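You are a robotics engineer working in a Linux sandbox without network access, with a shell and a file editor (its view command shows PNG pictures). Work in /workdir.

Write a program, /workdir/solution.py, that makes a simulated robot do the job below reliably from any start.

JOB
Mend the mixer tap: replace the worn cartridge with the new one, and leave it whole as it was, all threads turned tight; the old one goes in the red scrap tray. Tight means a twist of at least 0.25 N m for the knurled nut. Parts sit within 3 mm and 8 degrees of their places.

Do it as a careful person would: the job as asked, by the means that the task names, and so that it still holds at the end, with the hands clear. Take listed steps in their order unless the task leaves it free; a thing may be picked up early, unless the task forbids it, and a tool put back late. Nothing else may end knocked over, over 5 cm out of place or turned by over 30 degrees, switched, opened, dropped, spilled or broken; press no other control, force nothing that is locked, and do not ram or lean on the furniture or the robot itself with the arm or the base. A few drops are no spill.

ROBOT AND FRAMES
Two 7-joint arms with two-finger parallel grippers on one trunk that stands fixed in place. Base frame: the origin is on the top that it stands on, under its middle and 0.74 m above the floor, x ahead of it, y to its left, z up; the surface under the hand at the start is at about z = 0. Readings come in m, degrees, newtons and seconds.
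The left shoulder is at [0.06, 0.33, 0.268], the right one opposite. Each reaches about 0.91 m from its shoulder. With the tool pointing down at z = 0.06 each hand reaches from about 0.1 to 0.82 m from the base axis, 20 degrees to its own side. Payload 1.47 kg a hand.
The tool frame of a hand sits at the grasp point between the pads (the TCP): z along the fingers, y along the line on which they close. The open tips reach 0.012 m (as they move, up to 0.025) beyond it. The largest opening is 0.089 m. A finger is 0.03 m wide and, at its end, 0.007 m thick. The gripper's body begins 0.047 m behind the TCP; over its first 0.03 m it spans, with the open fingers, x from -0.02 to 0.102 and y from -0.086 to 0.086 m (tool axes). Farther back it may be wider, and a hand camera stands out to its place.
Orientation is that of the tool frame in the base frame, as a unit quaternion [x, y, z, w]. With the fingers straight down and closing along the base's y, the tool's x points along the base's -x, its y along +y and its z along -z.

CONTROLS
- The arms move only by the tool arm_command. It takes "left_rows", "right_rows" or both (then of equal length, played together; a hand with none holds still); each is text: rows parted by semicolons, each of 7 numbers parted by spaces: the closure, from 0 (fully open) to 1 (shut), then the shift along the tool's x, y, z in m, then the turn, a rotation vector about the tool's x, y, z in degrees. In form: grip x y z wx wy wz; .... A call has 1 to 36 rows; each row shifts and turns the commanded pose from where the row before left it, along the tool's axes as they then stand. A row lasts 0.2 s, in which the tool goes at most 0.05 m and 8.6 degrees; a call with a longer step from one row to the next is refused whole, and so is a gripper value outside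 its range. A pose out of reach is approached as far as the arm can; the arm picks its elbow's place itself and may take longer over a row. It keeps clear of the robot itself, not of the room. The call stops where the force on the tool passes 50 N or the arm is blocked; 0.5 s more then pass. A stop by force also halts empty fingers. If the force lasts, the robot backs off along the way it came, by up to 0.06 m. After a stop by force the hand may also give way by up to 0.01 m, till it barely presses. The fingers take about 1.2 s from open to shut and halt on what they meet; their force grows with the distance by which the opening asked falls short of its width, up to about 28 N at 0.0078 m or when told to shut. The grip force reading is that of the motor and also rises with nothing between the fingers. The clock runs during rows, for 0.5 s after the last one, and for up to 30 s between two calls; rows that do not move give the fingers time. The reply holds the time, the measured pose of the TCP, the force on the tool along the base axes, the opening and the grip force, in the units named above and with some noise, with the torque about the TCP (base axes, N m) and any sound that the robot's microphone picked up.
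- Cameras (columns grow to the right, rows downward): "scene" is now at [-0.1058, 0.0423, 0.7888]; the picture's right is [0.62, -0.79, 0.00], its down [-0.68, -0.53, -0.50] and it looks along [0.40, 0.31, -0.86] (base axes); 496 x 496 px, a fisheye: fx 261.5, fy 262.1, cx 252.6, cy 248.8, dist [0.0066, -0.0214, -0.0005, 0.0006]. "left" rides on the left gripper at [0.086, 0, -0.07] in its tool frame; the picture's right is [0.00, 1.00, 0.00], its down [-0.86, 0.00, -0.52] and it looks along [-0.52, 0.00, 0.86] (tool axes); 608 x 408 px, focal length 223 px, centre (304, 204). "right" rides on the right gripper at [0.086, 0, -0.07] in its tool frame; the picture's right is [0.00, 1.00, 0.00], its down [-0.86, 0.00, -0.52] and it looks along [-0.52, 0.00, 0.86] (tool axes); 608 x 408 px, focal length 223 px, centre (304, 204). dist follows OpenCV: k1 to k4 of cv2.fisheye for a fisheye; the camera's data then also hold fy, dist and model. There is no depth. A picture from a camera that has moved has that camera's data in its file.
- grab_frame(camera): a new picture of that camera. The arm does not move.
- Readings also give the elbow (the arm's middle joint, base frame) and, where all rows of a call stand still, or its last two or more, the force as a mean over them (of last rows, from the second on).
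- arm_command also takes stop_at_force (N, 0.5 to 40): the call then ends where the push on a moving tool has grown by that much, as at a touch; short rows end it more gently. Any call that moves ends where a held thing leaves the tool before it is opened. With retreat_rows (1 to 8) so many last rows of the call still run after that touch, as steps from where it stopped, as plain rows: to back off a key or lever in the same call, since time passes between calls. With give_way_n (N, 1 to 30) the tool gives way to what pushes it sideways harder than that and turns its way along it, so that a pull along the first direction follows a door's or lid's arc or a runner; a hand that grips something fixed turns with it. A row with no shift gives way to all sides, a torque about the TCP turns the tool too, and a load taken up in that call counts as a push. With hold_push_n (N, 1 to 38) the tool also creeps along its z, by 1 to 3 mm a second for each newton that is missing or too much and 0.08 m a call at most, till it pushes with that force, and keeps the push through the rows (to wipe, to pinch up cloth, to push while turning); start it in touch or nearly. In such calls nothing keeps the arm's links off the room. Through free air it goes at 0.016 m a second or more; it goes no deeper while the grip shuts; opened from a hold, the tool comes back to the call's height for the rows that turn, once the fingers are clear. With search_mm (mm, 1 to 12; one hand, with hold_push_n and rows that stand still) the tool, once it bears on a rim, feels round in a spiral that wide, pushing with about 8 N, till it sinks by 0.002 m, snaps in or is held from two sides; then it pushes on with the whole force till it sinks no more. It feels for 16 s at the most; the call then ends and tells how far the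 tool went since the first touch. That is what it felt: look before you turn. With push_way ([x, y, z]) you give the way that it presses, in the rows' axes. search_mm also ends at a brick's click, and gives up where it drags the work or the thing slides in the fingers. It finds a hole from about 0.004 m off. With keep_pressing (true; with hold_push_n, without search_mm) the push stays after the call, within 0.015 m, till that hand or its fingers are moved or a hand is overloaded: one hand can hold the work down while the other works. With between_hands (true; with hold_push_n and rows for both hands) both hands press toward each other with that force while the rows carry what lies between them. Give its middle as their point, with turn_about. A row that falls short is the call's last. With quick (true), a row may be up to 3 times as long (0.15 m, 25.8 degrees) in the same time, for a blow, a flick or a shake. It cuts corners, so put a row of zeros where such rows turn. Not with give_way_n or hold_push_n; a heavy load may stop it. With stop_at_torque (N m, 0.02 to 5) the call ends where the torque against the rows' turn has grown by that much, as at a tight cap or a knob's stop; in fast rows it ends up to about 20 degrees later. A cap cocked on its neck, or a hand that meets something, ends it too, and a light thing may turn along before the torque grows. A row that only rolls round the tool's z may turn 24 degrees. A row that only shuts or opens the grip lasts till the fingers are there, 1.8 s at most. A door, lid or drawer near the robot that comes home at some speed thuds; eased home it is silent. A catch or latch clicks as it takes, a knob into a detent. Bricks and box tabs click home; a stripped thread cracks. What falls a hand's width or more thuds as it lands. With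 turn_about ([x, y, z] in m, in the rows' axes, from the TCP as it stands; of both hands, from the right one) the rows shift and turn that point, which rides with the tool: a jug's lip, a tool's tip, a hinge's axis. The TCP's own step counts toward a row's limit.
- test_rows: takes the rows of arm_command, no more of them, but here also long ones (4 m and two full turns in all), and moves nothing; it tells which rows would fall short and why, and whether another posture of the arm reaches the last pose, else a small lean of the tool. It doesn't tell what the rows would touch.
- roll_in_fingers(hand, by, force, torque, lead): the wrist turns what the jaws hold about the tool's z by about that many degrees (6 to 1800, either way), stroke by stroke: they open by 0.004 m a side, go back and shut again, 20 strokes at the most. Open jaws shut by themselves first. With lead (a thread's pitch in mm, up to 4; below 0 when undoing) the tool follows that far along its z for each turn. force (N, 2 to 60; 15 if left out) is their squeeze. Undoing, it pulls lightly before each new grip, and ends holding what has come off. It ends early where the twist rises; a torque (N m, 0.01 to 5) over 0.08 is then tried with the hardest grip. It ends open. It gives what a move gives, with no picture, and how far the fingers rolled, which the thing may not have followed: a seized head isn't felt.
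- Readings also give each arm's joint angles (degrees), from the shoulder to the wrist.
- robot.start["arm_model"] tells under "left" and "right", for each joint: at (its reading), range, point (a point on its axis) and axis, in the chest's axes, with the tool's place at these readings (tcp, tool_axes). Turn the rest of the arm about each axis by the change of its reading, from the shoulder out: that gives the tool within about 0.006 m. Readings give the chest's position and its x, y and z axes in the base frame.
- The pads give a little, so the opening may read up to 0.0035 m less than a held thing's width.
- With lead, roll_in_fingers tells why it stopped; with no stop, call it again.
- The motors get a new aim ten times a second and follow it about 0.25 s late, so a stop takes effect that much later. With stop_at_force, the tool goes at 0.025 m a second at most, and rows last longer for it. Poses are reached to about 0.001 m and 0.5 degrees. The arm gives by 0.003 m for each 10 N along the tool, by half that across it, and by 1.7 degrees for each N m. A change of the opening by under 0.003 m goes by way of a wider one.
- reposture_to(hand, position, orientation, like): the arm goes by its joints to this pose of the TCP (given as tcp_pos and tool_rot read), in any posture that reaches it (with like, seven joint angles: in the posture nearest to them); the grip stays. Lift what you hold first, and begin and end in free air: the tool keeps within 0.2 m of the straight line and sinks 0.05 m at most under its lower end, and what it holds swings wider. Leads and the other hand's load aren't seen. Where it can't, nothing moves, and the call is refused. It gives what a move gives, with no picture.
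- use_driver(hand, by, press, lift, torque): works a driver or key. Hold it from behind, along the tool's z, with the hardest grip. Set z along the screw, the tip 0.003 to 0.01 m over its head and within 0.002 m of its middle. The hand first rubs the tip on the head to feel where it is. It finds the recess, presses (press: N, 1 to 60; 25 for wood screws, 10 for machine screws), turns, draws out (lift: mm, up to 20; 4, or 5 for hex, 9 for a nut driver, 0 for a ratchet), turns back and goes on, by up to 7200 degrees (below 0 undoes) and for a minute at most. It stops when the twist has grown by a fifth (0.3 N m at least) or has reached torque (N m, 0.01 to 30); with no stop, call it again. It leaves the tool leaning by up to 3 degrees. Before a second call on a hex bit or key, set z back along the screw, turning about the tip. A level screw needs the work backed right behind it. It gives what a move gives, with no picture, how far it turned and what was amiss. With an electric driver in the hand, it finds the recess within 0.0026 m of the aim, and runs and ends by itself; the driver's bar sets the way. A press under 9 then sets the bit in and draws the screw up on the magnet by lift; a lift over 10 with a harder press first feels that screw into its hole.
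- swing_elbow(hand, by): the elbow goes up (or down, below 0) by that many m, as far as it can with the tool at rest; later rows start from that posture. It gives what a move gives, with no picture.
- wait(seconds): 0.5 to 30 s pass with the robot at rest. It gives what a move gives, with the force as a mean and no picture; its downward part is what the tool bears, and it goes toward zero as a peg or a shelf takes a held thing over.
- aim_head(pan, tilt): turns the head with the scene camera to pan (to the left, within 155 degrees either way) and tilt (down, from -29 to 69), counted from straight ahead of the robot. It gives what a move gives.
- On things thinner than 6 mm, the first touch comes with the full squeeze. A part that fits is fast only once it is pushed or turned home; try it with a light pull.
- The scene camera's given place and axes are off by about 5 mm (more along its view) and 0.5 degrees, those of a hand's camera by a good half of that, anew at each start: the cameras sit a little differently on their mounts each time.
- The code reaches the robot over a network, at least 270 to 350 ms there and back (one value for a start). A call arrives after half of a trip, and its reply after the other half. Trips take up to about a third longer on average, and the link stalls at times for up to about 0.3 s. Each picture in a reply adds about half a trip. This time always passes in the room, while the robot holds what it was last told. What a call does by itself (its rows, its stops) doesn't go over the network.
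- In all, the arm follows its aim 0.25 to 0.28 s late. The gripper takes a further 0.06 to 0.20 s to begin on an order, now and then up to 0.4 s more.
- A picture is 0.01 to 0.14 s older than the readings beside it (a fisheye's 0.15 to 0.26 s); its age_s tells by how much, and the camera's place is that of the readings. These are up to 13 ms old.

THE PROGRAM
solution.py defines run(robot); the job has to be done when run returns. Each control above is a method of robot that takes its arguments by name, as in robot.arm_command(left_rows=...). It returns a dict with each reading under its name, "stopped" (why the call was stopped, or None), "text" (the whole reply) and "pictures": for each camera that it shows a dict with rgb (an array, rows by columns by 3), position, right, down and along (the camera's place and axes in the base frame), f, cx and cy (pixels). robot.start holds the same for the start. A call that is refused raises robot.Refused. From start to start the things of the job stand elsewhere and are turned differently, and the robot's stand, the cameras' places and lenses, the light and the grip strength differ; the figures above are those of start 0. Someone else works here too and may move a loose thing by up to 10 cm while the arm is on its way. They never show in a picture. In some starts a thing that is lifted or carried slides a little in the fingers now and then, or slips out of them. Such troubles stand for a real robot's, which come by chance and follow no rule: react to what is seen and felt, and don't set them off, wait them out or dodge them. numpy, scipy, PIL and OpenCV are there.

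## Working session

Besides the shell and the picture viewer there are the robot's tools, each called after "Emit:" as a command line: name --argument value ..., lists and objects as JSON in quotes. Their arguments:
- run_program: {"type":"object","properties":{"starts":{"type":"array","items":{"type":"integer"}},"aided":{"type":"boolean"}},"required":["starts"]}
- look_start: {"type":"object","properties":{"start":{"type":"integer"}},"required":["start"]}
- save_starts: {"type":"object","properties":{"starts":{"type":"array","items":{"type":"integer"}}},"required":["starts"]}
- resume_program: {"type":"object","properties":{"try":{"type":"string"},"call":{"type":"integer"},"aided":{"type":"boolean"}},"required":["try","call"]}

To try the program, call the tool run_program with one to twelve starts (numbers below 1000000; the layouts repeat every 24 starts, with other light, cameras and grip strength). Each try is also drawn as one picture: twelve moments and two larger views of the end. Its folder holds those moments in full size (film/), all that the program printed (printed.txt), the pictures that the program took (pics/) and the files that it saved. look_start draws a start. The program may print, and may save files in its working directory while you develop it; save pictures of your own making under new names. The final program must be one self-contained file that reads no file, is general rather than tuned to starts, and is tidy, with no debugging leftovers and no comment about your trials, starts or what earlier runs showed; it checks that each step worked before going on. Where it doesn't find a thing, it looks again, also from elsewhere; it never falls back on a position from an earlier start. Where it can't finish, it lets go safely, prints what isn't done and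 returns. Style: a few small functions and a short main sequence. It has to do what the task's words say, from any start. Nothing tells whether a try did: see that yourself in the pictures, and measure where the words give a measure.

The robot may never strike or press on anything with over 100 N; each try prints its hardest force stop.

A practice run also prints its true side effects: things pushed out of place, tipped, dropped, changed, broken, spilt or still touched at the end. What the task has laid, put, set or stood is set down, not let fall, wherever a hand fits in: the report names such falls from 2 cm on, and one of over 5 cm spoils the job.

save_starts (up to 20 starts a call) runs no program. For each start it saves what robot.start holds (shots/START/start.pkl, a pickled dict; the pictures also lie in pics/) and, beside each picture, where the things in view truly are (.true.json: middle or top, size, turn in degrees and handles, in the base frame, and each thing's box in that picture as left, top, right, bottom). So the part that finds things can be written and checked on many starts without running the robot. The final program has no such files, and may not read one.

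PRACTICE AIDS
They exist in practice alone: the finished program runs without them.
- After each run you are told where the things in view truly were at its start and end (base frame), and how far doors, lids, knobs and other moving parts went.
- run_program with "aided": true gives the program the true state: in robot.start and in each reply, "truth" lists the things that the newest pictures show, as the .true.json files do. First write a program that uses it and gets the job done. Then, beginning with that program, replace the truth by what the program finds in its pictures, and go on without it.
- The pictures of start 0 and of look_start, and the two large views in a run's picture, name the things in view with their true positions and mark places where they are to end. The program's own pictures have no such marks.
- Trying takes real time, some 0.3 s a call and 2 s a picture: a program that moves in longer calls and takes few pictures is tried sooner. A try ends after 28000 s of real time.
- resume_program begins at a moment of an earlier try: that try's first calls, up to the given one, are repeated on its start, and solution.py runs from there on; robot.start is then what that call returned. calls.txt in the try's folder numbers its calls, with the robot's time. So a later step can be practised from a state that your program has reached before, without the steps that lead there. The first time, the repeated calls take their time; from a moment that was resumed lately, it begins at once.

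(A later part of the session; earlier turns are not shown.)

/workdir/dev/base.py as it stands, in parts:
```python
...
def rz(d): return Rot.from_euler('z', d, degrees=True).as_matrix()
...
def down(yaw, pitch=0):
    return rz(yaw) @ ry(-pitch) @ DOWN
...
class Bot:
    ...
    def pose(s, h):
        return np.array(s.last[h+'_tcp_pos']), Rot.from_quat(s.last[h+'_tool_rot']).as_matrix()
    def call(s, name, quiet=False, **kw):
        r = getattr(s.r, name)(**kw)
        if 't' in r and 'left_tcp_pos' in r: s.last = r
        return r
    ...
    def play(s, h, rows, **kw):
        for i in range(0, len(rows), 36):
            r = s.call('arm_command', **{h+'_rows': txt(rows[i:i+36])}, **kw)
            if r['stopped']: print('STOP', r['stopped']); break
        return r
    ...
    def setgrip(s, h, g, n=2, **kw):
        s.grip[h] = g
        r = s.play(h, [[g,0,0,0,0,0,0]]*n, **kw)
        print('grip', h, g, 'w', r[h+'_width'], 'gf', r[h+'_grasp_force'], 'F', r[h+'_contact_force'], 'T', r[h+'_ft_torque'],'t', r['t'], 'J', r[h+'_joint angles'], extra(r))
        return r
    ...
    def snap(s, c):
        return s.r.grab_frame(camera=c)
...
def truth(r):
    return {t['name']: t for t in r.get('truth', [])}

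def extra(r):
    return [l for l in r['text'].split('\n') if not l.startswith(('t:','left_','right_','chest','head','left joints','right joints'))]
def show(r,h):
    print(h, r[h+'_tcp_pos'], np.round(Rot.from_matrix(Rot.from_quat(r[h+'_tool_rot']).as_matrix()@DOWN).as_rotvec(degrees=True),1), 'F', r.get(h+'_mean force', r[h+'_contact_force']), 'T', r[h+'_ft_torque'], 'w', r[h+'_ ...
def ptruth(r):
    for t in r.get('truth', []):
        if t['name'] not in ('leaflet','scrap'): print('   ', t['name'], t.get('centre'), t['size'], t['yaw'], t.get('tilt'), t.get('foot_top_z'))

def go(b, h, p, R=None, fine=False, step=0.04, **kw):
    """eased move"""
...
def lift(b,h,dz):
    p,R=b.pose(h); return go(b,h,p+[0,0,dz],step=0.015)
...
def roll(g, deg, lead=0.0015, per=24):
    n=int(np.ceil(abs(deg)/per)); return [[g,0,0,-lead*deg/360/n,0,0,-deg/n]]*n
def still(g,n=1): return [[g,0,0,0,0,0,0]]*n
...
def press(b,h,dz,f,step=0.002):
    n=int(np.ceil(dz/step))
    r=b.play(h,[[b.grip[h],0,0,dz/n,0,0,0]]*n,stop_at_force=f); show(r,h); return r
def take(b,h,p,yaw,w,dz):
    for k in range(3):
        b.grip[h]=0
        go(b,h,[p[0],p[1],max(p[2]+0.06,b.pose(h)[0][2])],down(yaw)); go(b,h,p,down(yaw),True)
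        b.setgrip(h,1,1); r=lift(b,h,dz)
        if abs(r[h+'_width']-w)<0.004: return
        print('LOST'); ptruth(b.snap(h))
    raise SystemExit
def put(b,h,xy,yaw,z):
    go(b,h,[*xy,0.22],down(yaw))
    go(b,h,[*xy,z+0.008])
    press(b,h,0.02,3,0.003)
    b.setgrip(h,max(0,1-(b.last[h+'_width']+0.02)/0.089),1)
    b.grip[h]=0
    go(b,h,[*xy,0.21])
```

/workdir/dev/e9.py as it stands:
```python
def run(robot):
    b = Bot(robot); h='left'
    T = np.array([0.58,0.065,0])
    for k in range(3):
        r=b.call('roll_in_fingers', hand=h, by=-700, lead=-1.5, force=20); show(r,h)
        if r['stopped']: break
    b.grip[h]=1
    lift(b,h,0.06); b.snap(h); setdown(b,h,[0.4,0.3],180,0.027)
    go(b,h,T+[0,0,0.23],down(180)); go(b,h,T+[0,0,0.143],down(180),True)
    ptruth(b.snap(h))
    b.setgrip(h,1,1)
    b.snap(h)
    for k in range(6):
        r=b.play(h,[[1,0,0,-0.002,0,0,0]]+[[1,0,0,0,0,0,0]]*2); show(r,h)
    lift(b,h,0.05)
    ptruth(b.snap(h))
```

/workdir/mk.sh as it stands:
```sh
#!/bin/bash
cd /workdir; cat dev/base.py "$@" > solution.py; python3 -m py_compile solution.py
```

View /workdir/v/m.png

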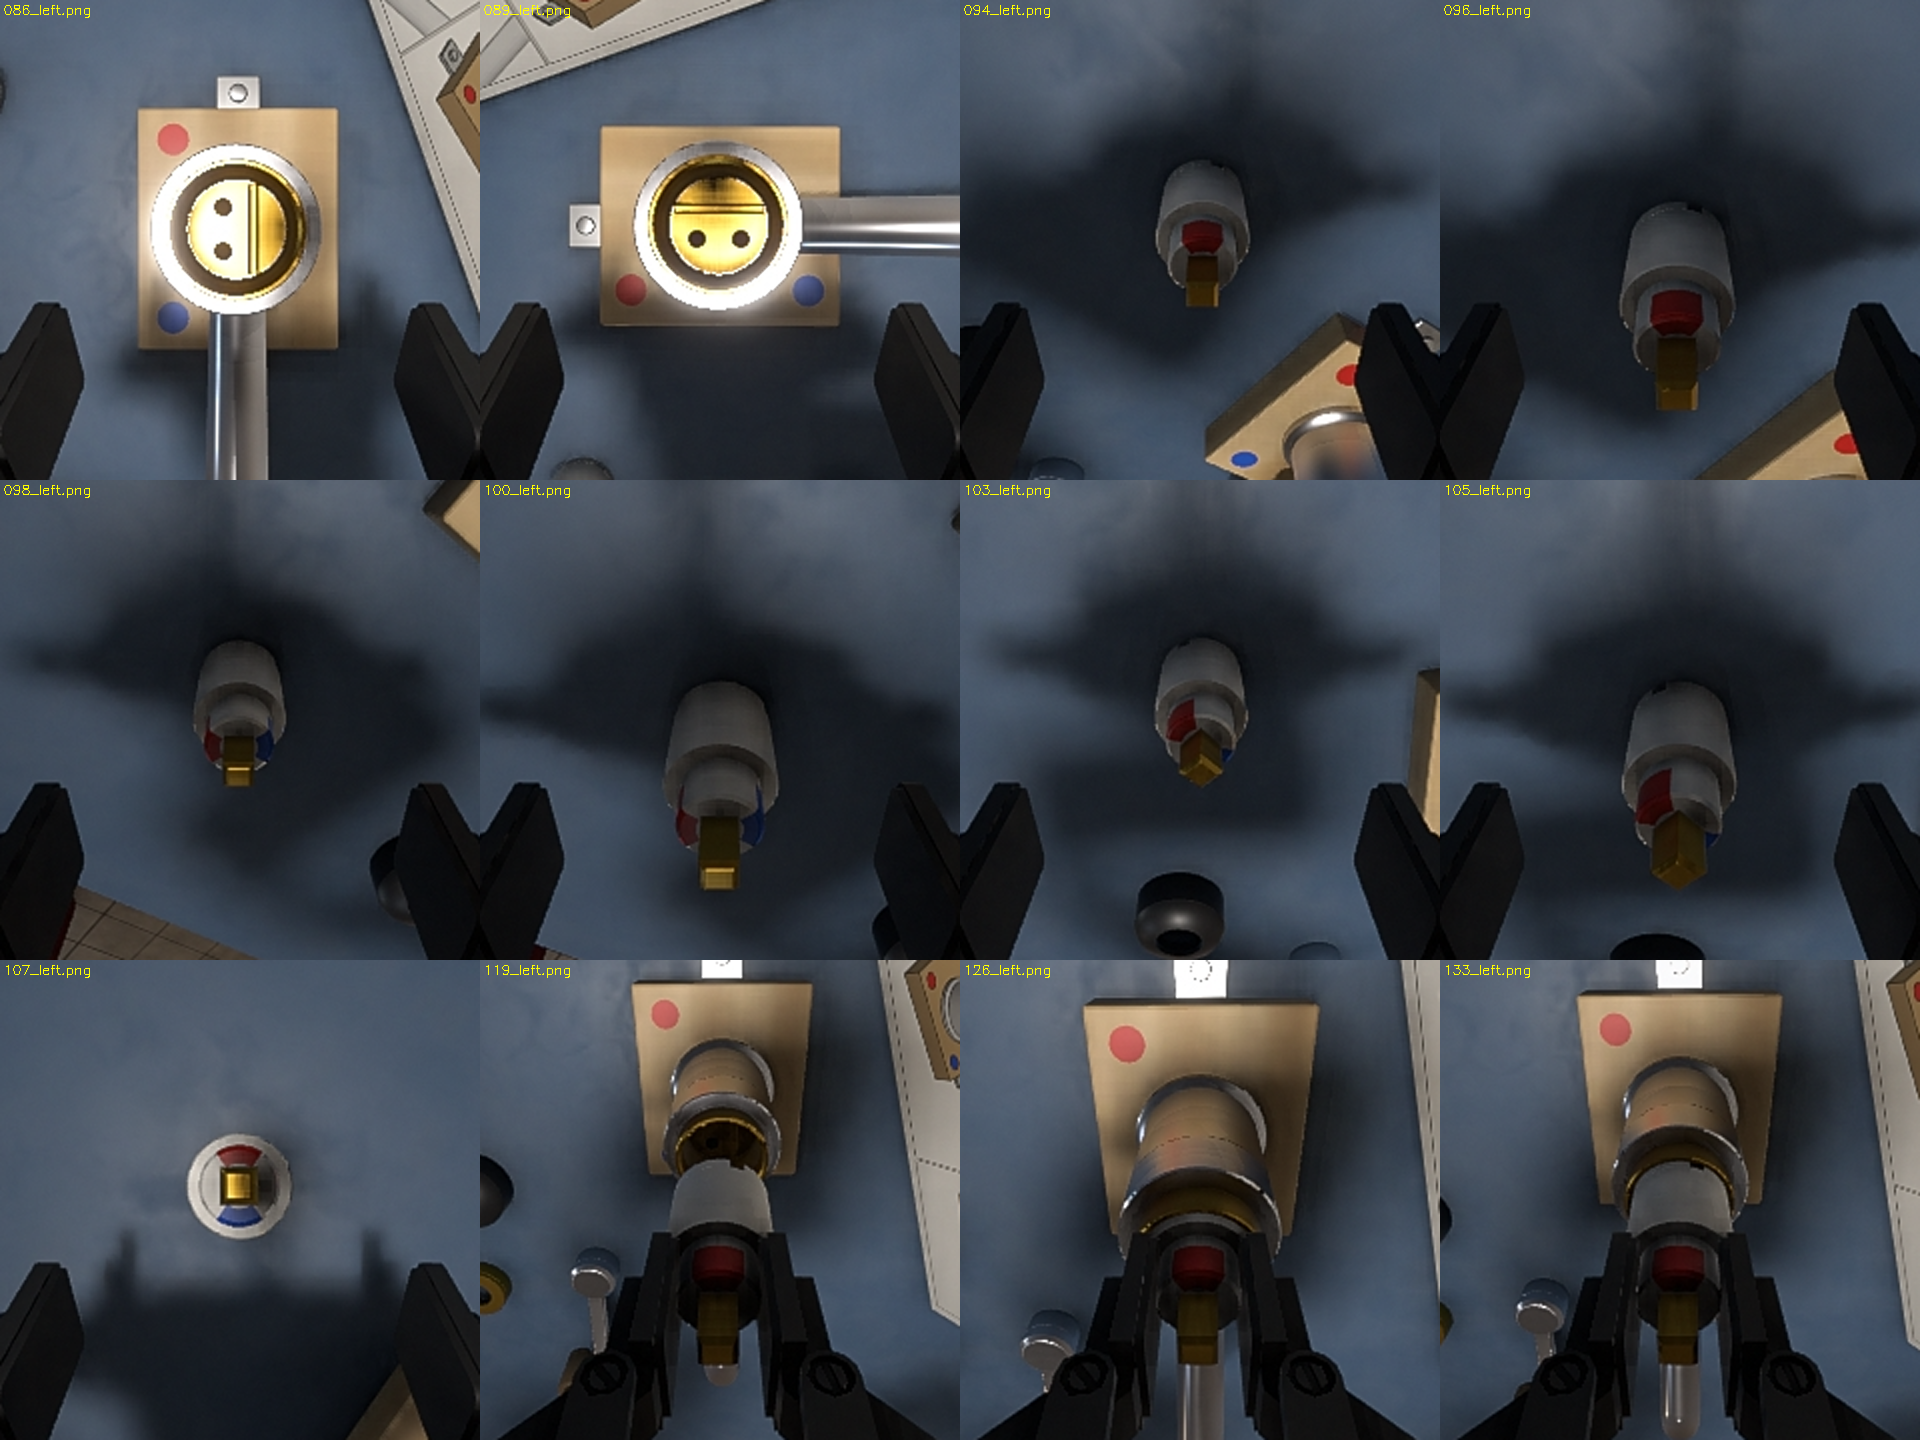

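```bash
cd /workdir; python3 - <<'E'
s=open('dev/base.py').read()
s=s.replace("r['t'], r['stopped'], extra(r))","r['t'], [e[:150] for e in extra(r)])")
s=s.replace("if r['stopped']: print('STOP', r['stopped']); break","if r['stopped']: break")
s+='''
def pt(b,h,name):
    t=truth(b.snap(h)).get(name); print('   ',name,t and (t['centre'],t['yaw'],t['tilt'],t['foot_top_z'])); return t
'''
open('dev/base.py','w').write(s)
E
cat > dev/e12.py <<'E'
def run(robot):
    b = Bot(robot); h='left'
    T = np.array([0.58,0.065,0])
    print('== search')
    go(b,h,T+[0.002,-0.001,0.18],down(186),True)
    press(b,h,0.01,3)
    r=b.play(h,still(1,3),hold_push_n=8,search_mm=4); show(r,h); print(r['text'][-600:])
    pt(b,h,'new cartridge')
    print('== wiggle')
    r=b.play(h,[[1,0,0,0,0,0,2]]*6,hold_push_n=5,stop_at_torque=0.15); show(r,h)
    pt(b,h,'new cartridge')
    r=b.play(h,[[1,0,0,0,0,0,-2]]*6,hold_push_n=5,stop_at_torque=0.15); show(r,h)
    pt(b,h,'new cartridge')
    b.setgrip(h,0.4,1); pt(b,h,'new cartridge'); b.grip[h]=0
    go(b,h,T+[0,0,0.21],down(180))
    print('== nut')
    t=truth(b.snap(h))
    N=np.array(t['knurled nut']['centre']); D=np.array(t['trim dome']['centre']); H=np.array(t['tap handle']['centre'])+[0.0315,0,0]
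    go(b,h,[*N[:2],0.21])
    take(b,h,np.array([*N[:2],0.0245]),180,0.048,0.19)
    go(b,h,T+[0,0,0.2],down(260))
    for off in ([0.002,0],[0.001,0],[0,0]):
        go(b,h,T+[*off,0.175],down(260),True)
        press(b,h,0.05,4); pt(b,h,'knurled nut')
        if off!=[0,0]: go(b,h,T+[*off,0.175],step=0.015)
    for k in range(7):
        if k: b.play(h, still(0.33)+roll(0.33,200,0)+still(1))
        r=b.play(h, roll(1,-200,per=12)+still(1,2),stop_at_torque=0.3, **({'hold_push_n':4} if k==0 else {})); show(r,h); pt(b,h,'knurled nut')
        if r['stopped']: break
    r=b.call('wait',seconds=0.5); show(r,h)
    for k in range(3):
        r=b.play(h, roll(1,-2,per=1)+still(1,2),stop_at_torque=0.3); show(r,h); pt(b,h,'knurled nut')
        if abs(r[h+'_ft_torque'][2])>0.45: break
    b.setgrip(h,0.3,1); pt(b,h,'knurled nut'); b.grip[h]=0
    go(b,h,T+[0,0,0.21],down(180))
    print('== dome')
    go(b,h,[*D[:2],0.21])
    take(b,h,np.array([*D[:2],0.026]),180,0.054,0.19)
    go(b,h,T+[0,0,0.2],down(180))
    for off in ([0.002,0],[0.001,0],[0,0]):
        go(b,h,T+[*off,0.178],down(180),True)
        press(b,h,0.055,4); pt(b,h,'trim dome')
        if off!=[0,0]: go(b,h,T+[*off,0.178],step=0.015)
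    for k in range(5):
        r=b.play(h,[[1,0,0,0.001,0,0,0]]+still(1,2)); show(r,h)
    pt(b,h,'trim dome')
    b.play(h,[[1,0,0,-0.003,0,0,0]])
    b.setgrip(h,0.2,1); pt(b,h,'trim dome'); b.grip[h]=0
    go(b,h,T+[0,0,0.21],down(180))
    print('== handle')
    go(b,h,[*H[:2],0.21])
    take(b,h,np.array([*H[:2],0.027]),180,0.036,0.19)
    go(b,h,T+[0,0,0.2],down(180))
    for off,dy in (([0.002,0],0),([0.001,0],0),([0,0],8),([0,0],0)):
        go(b,h,T+[*off,0.185],down(180+dy),True)
        press(b,h,0.035,4); pt(b,h,'tap handle')
        if off!=[0,0] or dy: go(b,h,T+[*off,0.185],step=0.015)
    for k in range(4):
        r=b.play(h,[[1,0,0,0.001,0,0,0]]+still(1,2)); show(r,h)
    b.play(h,[[1,0,0,-0.003,0,0,0]])
    b.setgrip(h,0.4,1); pt(b,h,'tap handle'); b.grip[h]=0
    go(b,h,T+[0,0,0.23],down(180)); ptruth(b.snap(h))
E
./mk.sh dev/e12.py; tail -2 runs/014_start1/calls.txt
```

```text
141 284.2 s grab_frame
142 286.6 s arm_command
```

Emit:
resume_program --try "014_start1" --call 142 --aided true

```text
start 1: the program ran to its end; ended at 527 s after 129 calls; force stops 1, the hardest at 50 N; side effects: none; picture: runs/015_start1/film.png
truly, at the start (base frame, m): new cartridge middle [0.654, 0.209, 0.035], turned -145.0 degrees; tap handle middle [0.548, 0.065, 0.15], turned -180.0 degrees; trim dome middle [0.58, 0.065, 0.117], turned 180.0 degrees; scrap top [0.02, 0.195, 0.004], turned 176.0 degrees; leaflet middle [0.606, -0.14, 0.133], turned -160.0 degrees
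truly, at the end (base frame, m): new cartridge middle [0.58, 0.065, 0.115], turned -179.0 degrees; tap handle middle [0.425, 0.145, 0.017], turned -152.0 degrees; trim dome middle [0.58, 0.065, 0.117], turned 180.0 degrees; worn cartridge middle [0.299, 0.198, 0.035], turned 173.0 degrees; scrap top [0.02, 0.195, 0.004], turned 176.0 degrees; leaflet middle [0.606, -0.14, 0.133], turned -160.0 degrees; red scrap tray middle [0.02, 0.195, 0.015], turned 176.0 degrees
 0 [0.0, 0.069]
    red scrap tray [0.02, 0.195, 0.015] [0.13, 0.1, 0.03] 176.0 0 [0.0, 0.03]
go left [0.4225 0.169  0.1272] err [-1.9  0.2 -1.9] 0.2 F [-0.3, 0.3, -0.2] w 0.0741 t 497.6 J [16.0, -5.3, 8.0, 141.1, 1.1, 44.2, 23.3] []
go left [0.4225 0.169  0.027 ] err [ 3.3 -3.2  5.9] 0.8 F [1.4, -13.2, 36.1] w 0.0897 t 507.4 J [15.6, 9.2, 8.1, 144.1, -2.2, 26.1, 25.7] []
grip left 1 w 0.0718 gf 0.0 F [0.2, -0.3, 2.9] T [0.09, -0.1, 0.0] t 509.1 J [17.6, 11.0, 6.1, 144.3, -7.2, 27.1, 30.3] ['stops so far: 1, the hardest at 50 N', 'stopped in row 1 (left hand): the force on the tool passed its limit at 50 N (the readings are from after the stop); the commanded pose is now the measured one']
go left [0.4147 0.1757 0.207 ] err [ 1.3  3.1 -1.3] 0.7 F [-0.1, -0.3, 0.0] w 0.0 t 513.1 J [16.2, -12.8, 7.1, 133.8, 0.3, 61.0, 23.2] ['stops so far: 1, the hardest at 50 N']
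LOST
    new cartridge [0.58, 0.065, 0.115] [0.035, 0.035, 0.069] -179.0 0 [0.08, 0.149]
    tap handle [0.406, 0.174, 0.017] [0.099, 0.036, 0.034] -163.0 0 [0.0, 0.034]
    trim dome [0.58, 0.065, 0.117] [0.054, 0.054, 0.028] 180.0 0 [0.103, 0.131]
    worn cartridge [0.299, 0.198, 0.035] [0.035, 0.035, 0.069] 173.0 0 [0.0, 0.069]
    red scrap tray [0.02, 0.195, 0.015] [0.13, 0.1, 0.03] 176.0 0 [0.0, 0.03]
go left [0.4225 0.169  0.2057] err [-1.1 -0.1 -0.2] 0.3 F [-0.1, 0.4, -0.2] w 0.07 t 515.1 J [16.6, -12.6, 7.0, 134.0, 1.9, 58.7, 22.6] ['stops so far: 1, the hardest at 50 N']
go left [0.4225 0.169  0.027 ] err [-0.1  0.1 -0.4] 0.3 F [-0.8, -0.4, 0.6] w 0.0884 t 521.5 J [16.6, 9.8, 7.0, 144.6, -3.3, 25.5, 26.6] ['stops so far: 1, the hardest at 50 N']
grip left 1 w 0.0358 gf 27.3 F [0.6, -0.7, 0.5] T [0.01, -0.03, 0.01] t 524.1 J [16.6, 9.8, 7.0, 144.5, -3.4, 25.6, 26.7] ['stops so far: 1, the hardest at 50 N']
go left [0.4225 0.1694 0.2167] err [  1.    1.5 -94.3] 0.4 F [0.6, -0.2, 0.5] w 0.0 t 526.7 J [16.0, -5.0, 7.7, 141.6, 0.6, 42.8, 23.5] ['stops so far: 1, the hardest at 50 N', 'stopped in row 9 (left hand): the held thing left the tool; the commanded pose is now the measured one']
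LOST
    new cartridge [0.58, 0.065, 0.115] [0.035, 0.035, 0.069] -179.0 0 [0.08, 0.149]
    tap handle [0.425, 0.145, 0.017] [0.099, 0.036, 0.034] -152.0 0 [0.0, 0.034]
    trim dome [0.58, 0.065, 0.117] [0.054, 0.054, 0.028] 180.0 0 [0.103, 0.131]
    worn cartridge [0.299, 0.198, 0.035] [0.035, 0.035, 0.069] 173.0 0 [0.0, 0.069]
    red scrap tray [0.02, 0.195, 0.015] [0.13, 0.1, 0.03] 176.0 0 [0.0, 0.03]
```

```bash
cd /workdir; d=$(ls -d runs/* | tail -1);  grep -v '^go\|^left_\|^right_\|^chest' $d/printed.txt | sed 's/the force on the tool changed by as much as was asked.*/FORCE/' | cut -c1-250
```

```text
== search
left [0.5814, 0.0632, 0.1773] [  -0.    -0.2 -174.3] F [-0.7, -0.2, 1.1] T [0.0, -0.01, -0.03] w 0.0243 gf 27.8 J7 31.0 t 285.4 ["stopped in row 4 (left hand): FORCE
left [0.5796, 0.0645, 0.1458] [   1.     0.3 -174.3] F [-0.76, 0.78, 4.67] T [-0.02, 0.01, 0.0] w 0.0243 gf 28.0 J7 31.4 t 292.8 ['the left tool went since the first touch: [-0.0018, 0.0015, -0.0317]', 'stopped in row 3 (left hand): it sank and bears
an force: [0.06, 0.14, 0.06]
left joints allow a turn about the tool's z of: [220.0, -160.0]
the left tool went since the first touch: [-0.0018, 0.0015, -0.0317]
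head pan, tilt: [22.2, 55.6]
stopped in row 3 (left hand): it sank and bears again, or is held from two sides; the commanded pose is now the measured one
    new cartridge ([0.58, 0.065, 0.118], -174.0, 0, [0.083, 0.152])
== wiggle
left [0.5793, 0.0649, 0.1423] [ -1.4  -0.2 177.1] F [-0.2, 0.1, -0.7] T [-0.02, 0.0, 0.01] w 0.0243 gf 27.8 J7 23.3 t 295.4 ['stopped in row 6 (left hand): the torque grew by the amount asked; the commanded pose is now the measured one']
    new cartridge ([0.58, 0.065, 0.115], 178.0, 0, [0.08, 0.149])
left [0.5796, 0.0653, 0.1422] [   1.6    0.2 -178. ] F [0.0, -0.4, 0.5] T [0.01, -0.01, 0.0] w 0.0243 gf 28.0 J7 27.8 t 297.5 ['stopped in row 4 (left hand): the torque grew by the amount asked; the commanded pose is now the measured one']
    new cartridge ([0.58, 0.065, 0.115], -179.0, 0, [0.08, 0.149])
grip left 0.4 w 0.0535 gf 0.0 F [0.2, -0.8, 1.2] T [0.01, 0.03, -0.03] t 299.7 J [31.3, 25.8, -4.9, 97.2, 1.9, 56.3, 27.7] []
    new cartridge ([0.58, 0.065, 0.115], -179.0, 0, [0.08, 0.149])
== nut
grip left 1 w 0.0474 gf 27.0 F [0.8, 0.4, -0.3] T [0.01, -0.04, 0.0] t 315.7 J [21.4, 3.3, -11.3, 154.2, 1.4, 22.7, 8.5] []
left [0.5816, 0.0645, 0.1438] [   0.1    0.3 -100. ] F [-1.0, 0.8, 0.7] T [0.0, 0.05, 0.01] w 0.0474 gf 27.5 J7 106.3 t 333.2 ["stopped in row 18 (left hand): FORCE
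    knurled nut ([0.582, 0.065, 0.127], -65.0, 0, [0.119, 0.135])
left [0.58, 0.0647, 0.1342] [   0.1    0.1 -100. ] F [1.0, 0.7, 0.0] T [-0.01, -0.02, 0.0] w 0.0474 gf 27.2 J7 106.4 t 345.8 ["stopped in row 22 (left hand): FORCE
    knurled nut ([0.58, 0.065, 0.118], -65.0, 0, [0.109, 0.126])
left [0.5803, 0.0647, 0.1382] [  -0.    -0.3 -100. ] F [-0.1, 0.7, -0.9] T [0.0, 0.02, 0.0] w 0.0474 gf 27.0 J7 106.1 t 358.6 ["stopped in row 21 (left hand): FORCE
    knurled nut ([0.58, 0.065, 0.122], -65.0, 0, [0.114, 0.13])
left [0.5801, 0.0651, 0.1335] [-0.1  0.1 60. ] F [-3.94, 3.25, 3.44] T [0.0, 0.03, 0.01] w 0.0474 gf 27.2 J7 -81.9 t 363.8 []
    knurled nut ([0.58, 0.065, 0.117], 95.0, 0, [0.109, 0.125])
left [0.5802, 0.0654, 0.1305] [ 0.   0.1 59.8] F [-4.05, 3.76, 0.7] T [0.22, 0.11, 0.06] w 0.0474 gf 26.7 J7 -82.5 t 374.4 []
    knurled nut ([0.58, 0.065, 0.116], -106.0, 0, [0.108, 0.124])
left [0.5804, 0.0655, 0.1299] [ 0.   0.1 60.5] F [-4.87, 3.79, 3.15] T [-0.05, -0.04, 0.03] w 0.0474 gf 27.7 J7 -82.2 t 384.9 []
    knurled nut ([0.58, 0.065, 0.115], 54.0, 0, [0.107, 0.123])
left [0.5803, 0.0658, 0.1282] [ 0.   0.1 60.6] F [-5.01, 4.36, 3.44] T [0.01, 0.11, -0.05] w 0.0476 gf 27.6 J7 -82.3 t 395.6 []
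    knurled nut ([0.58, 0.065, 0.114], -146.0, 0, [0.106, 0.122])
left [0.5799, 0.065, 0.1264] [  0.2   0.  169.4] F [1.1, 0.7, 0.0] T [-0.07, 0.1, 0.04] w 0.0476 gf 27.7 J7 19.6 t 404.2 ['stopped in row 10 (left hand): the torque grew by the amount asked; the commanded pose is now the measured one']
    knurled nut ([0.58, 0.065, 0.114], 123.0, 0, [0.106, 0.122])
left [0.5799, 0.065, 0.1264] [  0.2   0.  169.4] F [0.49, 0.34, 0.23] T [-0.02, 0.07, -0.04] w 0.0476 gf 27.3 J7 19.6 t 406.1 []
left [0.5799, 0.065, 0.1264] [  0.    0.  167.7] F [0.33, 0.06, -0.05] T [-0.1, 0.08, 0.01] w 0.0476 gf 27.7 J7 17.9 t 407.7 []
    knurled nut ([0.58, 0.065, 0.114], 121.0, 0, [0.106, 0.122])
left [0.5798, 0.065, 0.1264] [  0.    0.  165.6] F [-0.12, 0.24, 0.07] T [-0.49, 0.11, -0.01] w 0.0476 gf 27.1 J7 15.9 t 409.9 []
    knurled nut ([0.58, 0.065, 0.114], 119.0, 0, [0.106, 0.122])
left [0.5799, 0.065, 0.1264] [  0.    0.  163.6] F [-0.15, -0.39, 0.4] T [0.65, -0.05, 0.06] w 0.0476 gf 27.4 J7 14.0 t 412.4 []
    knurled nut ([0.58, 0.065, 0.114], 118.0, 0, [0.106, 0.122])
grip left 0.3 w 0.0622 gf 0.0 F [-0.1, -0.7, 0.6] T [0.01, 0.02, 0.03] t 414.6 J [19.0, 27.7, 9.5, 97.1, -5.4, 55.6, 14.1] []
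    knurled nut ([0.58, 0.065, 0.114], 117.0, 0, [0.106, 0.122])
== dome
grip left 1 w 0.0538 gf 27.6 F [-0.3, 0.0, -0.3] T [0.03, 0.03, -0.01] t 429.5 J [9.3, 16.9, 1.0, 133.6, -0.1, 29.6, 10.3] []
left [0.5821, 0.0644, 0.148] [  0.5   0.5 180. ] F [-0.4, -0.3, -0.5] T [0.01, 0.01, -0.02] w 0.0538 gf 27.0 J7 29.4 t 445.6 ["stopped in row 18 (left hand): FORCE
    trim dome ([0.582, 0.064, 0.136], -180.0, 1, [0.121, 0.15])
left [0.5819, 0.0651, 0.1475] [   0.4   -0.2 -180. ] F [-0.5, 0.0, 0.1] T [0.01, 0.02, 0.0] w 0.0538 gf 27.3 J7 29.7 t 457.8 ["stopped in row 18 (left hand): FORCE
    trim dome ([0.582, 0.065, 0.135], 180.0, 2, [0.12, 0.15])
left [0.5804, 0.065, 0.1295] [   0.5   -0.2 -180. ] F [0.3, 1.0, -0.8] T [0.0, -0.12, -0.02] w 0.0538 gf 27.6 J7 29.9 t 467.5 ['heard: snap', "stopped in row 27 (left hand): FORCE
    trim dome ([0.58, 0.065, 0.117], 180.0, 0, [0.103, 0.131])
left [0.5804, 0.065, 0.1295] [   0.5   -0.4 -180. ] F [2.51, 1.2, -1.48] T [0.02, -0.01, -0.04] w 0.0538 gf 27.5 J7 29.9 t 469.4 []
left [0.5804, 0.065, 0.1295] [   0.5   -0.4 -180. ] F [1.57, 2.19, 0.58] T [0.01, -0.06, -0.03] w 0.0538 gf 27.0 J7 29.9 t 470.9 []
left [0.5804, 0.065, 0.1295] [   0.5   -0.4 -180. ] F [0.05, 2.4, 4.23] T [0.03, 0.01, -0.05] w 0.0538 gf 27.5 J7 29.9 t 472.4 []
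left [0.5804, 0.065, 0.1295] [   0.5   -0.4 -180. ] F [-0.68, 3.46, 5.52] T [0.03, 0.04, -0.04] w 0.0538 gf 27.8 J7 29.9 t 473.8 []
left [0.5804, 0.065, 0.1295] [   0.5   -0.4 -180. ] F [-1.53, 3.54, 7.11] T [0.1, 0.08, -0.01] w 0.0538 gf 27.9 J7 29.9 t 475.3 []
    trim dome ([0.58, 0.065, 0.117], 180.0, 0, [0.103, 0.131])
grip left 0.2 w 0.0712 gf 0.1 F [-0.2, -0.3, 0.4] T [0.0, -0.01, 0.01] t 478.3 J [19.9, 27.5, 8.3, 97.3, -4.2, 55.4, 29.6] []
    trim dome ([0.58, 0.065, 0.117], 180.0, 0, [0.103, 0.131])
== handle
grip left 1 w 0.036 gf 27.8 F [0.5, 0.1, 0.1] T [-0.01, 0.02, -0.04] t 492.9 J [16.4, 9.8, 7.3, 144.3, -2.6, 26.1, 26.1] []
LOST
    new cartridge [0.58, 0.065, 0.115] [0.035, 0.035, 0.069] -179.0 0 [0.08, 0.149]
    tap handle [0.413, 0.128, 0.017] [0.099, 0.036, 0.034] -166.0 0 [0.0, 0.034]
    trim dome [0.58, 0.065, 0.117] [0.054, 0.054, 0.028] 180.0 0 [0.103, 0.131]
    worn cartridge [0.299, 0.198, 0.035] [0.035, 0.035, 0.069] 173.0 0 [0.0, 0.069]
    red scrap tray [0.02, 0.195, 0.015] [0.13, 0.1, 0.03] 176.0 0 [0.0, 0.03]
grip left 1 w 0.0718 gf 0.0 F [0.2, -0.3, 2.9] T [0.09, -0.1, 0.0] t 509.1 J [17.6, 11.0, 6.1, 144.3, -7.2, 27.1, 30.3] ['stops so far: 1, the hardest at 50 N', 'stopped in row 1 (left hand): the force on the tool passed its limit at 50 N (the readin
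LOST
    new cartridge [0.58, 0.065, 0.115] [0.035, 0.035, 0.069] -179.0 0 [0.08, 0.149]
    tap handle [0.406, 0.174, 0.017] [0.099, 0.036, 0.034] -163.0 0 [0.0, 0.034]
    trim dome [0.58, 0.065, 0.117] [0.054, 0.054, 0.028] 180.0 0 [0.103, 0.131]
    worn cartridge [0.299, 0.198, 0.035] [0.035, 0.035, 0.069] 173.0 0 [0.0, 0.069]
    red scrap tray [0.02, 0.195, 0.015] [0.13, 0.1, 0.03] 176.0 0 [0.0, 0.03]
grip left 1 w 0.0358 gf 27.3 F [0.6, -0.7, 0.5] T [0.01, -0.03, 0.01] t 524.1 J [16.6, 9.8, 7.0, 144.5, -3.4, 25.6, 26.7] ['stops so far: 1, the hardest at 50 N']
LOST
    new cartridge [0.58, 0.065, 0.115] [0.035, 0.035, 0.069] -179.0 0 [0.08, 0.149]
    tap handle [0.425, 0.145, 0.017] [0.099, 0.036, 0.034] -152.0 0 [0.0, 0.034]
    trim dome [0.58, 0.065, 0.117] [0.054, 0.054, 0.028] 180.0 0 [0.103, 0.131]
    worn cartridge [0.299, 0.198, 0.035] [0.035, 0.035, 0.069] 173.0 0 [0.0, 0.069]
    red scrap tray [0.02, 0.195, 0.015] [0.13, 0.1, 0.03] 176.0 0 [0.0, 0.03]
```

```bash
cd /workdir; cat > dev/e13.py <<'E'
def run(robot):
    b = Bot(robot); h='left'
    T = np.array([0.58,0.065,0])
    go(b,h,[0.45,0.2,0.3],down(90)); go(b,h,T+[0,0,0.22],down(180))
    take(b,h,T+[0,0,0.159],180,0.036,0.05); put(b,h,[0.42,0.2],180,0.027)
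    for name,z,off in (('tap handle',0.027,0.0315),('new cartridge',0.063,0)):
      for k in range(5):
        t=pt(b,h,name)
        if t is None: go(b,h,[0.55,0.2,0.25],down(180)); t=pt(b,h,name)
        if t['tilt']>5: break
        y=t['yaw']%360; p=np.array(t['centre'])-rz(y)@[off,0,0]
        if off==0: y=180
        b.grip[h]=0
        if np.linalg.norm(b.pose(h)[0][:2]-p[:2])>0.01:
            go(b,h,[*b.pose(h)[0][:2],0.2]); go(b,h,[*p[:2],0.2],down(y))
        go(b,h,[*p[:2],z],down(y),step=0.02); b.setgrip(h,1,1)
        r=lift(b,h,0.15); 
        if not r['stopped']: r=go(b,h,[p[0]-0.03,p[1]+0.03,z+0.15])
        if not r['stopped']: r=go(b,h,[p[0],p[1],z+0.15])
        print('CARRIED' if not r['stopped'] else 'LOST', name, r[h+'_tcp_pos'],r[h+'_width']); pt(b,h,name)
        if not r['stopped']:
            go(b,h,[*p[:2],z+0.006]); press(b,h,0.012,3,0.003)
        b.setgrip(h,0.2,1)
      go(b,h,[*b.pose(h)[0][:2],0.2])
E
./mk.sh dev/e13.py
```

```text
(no output)
```

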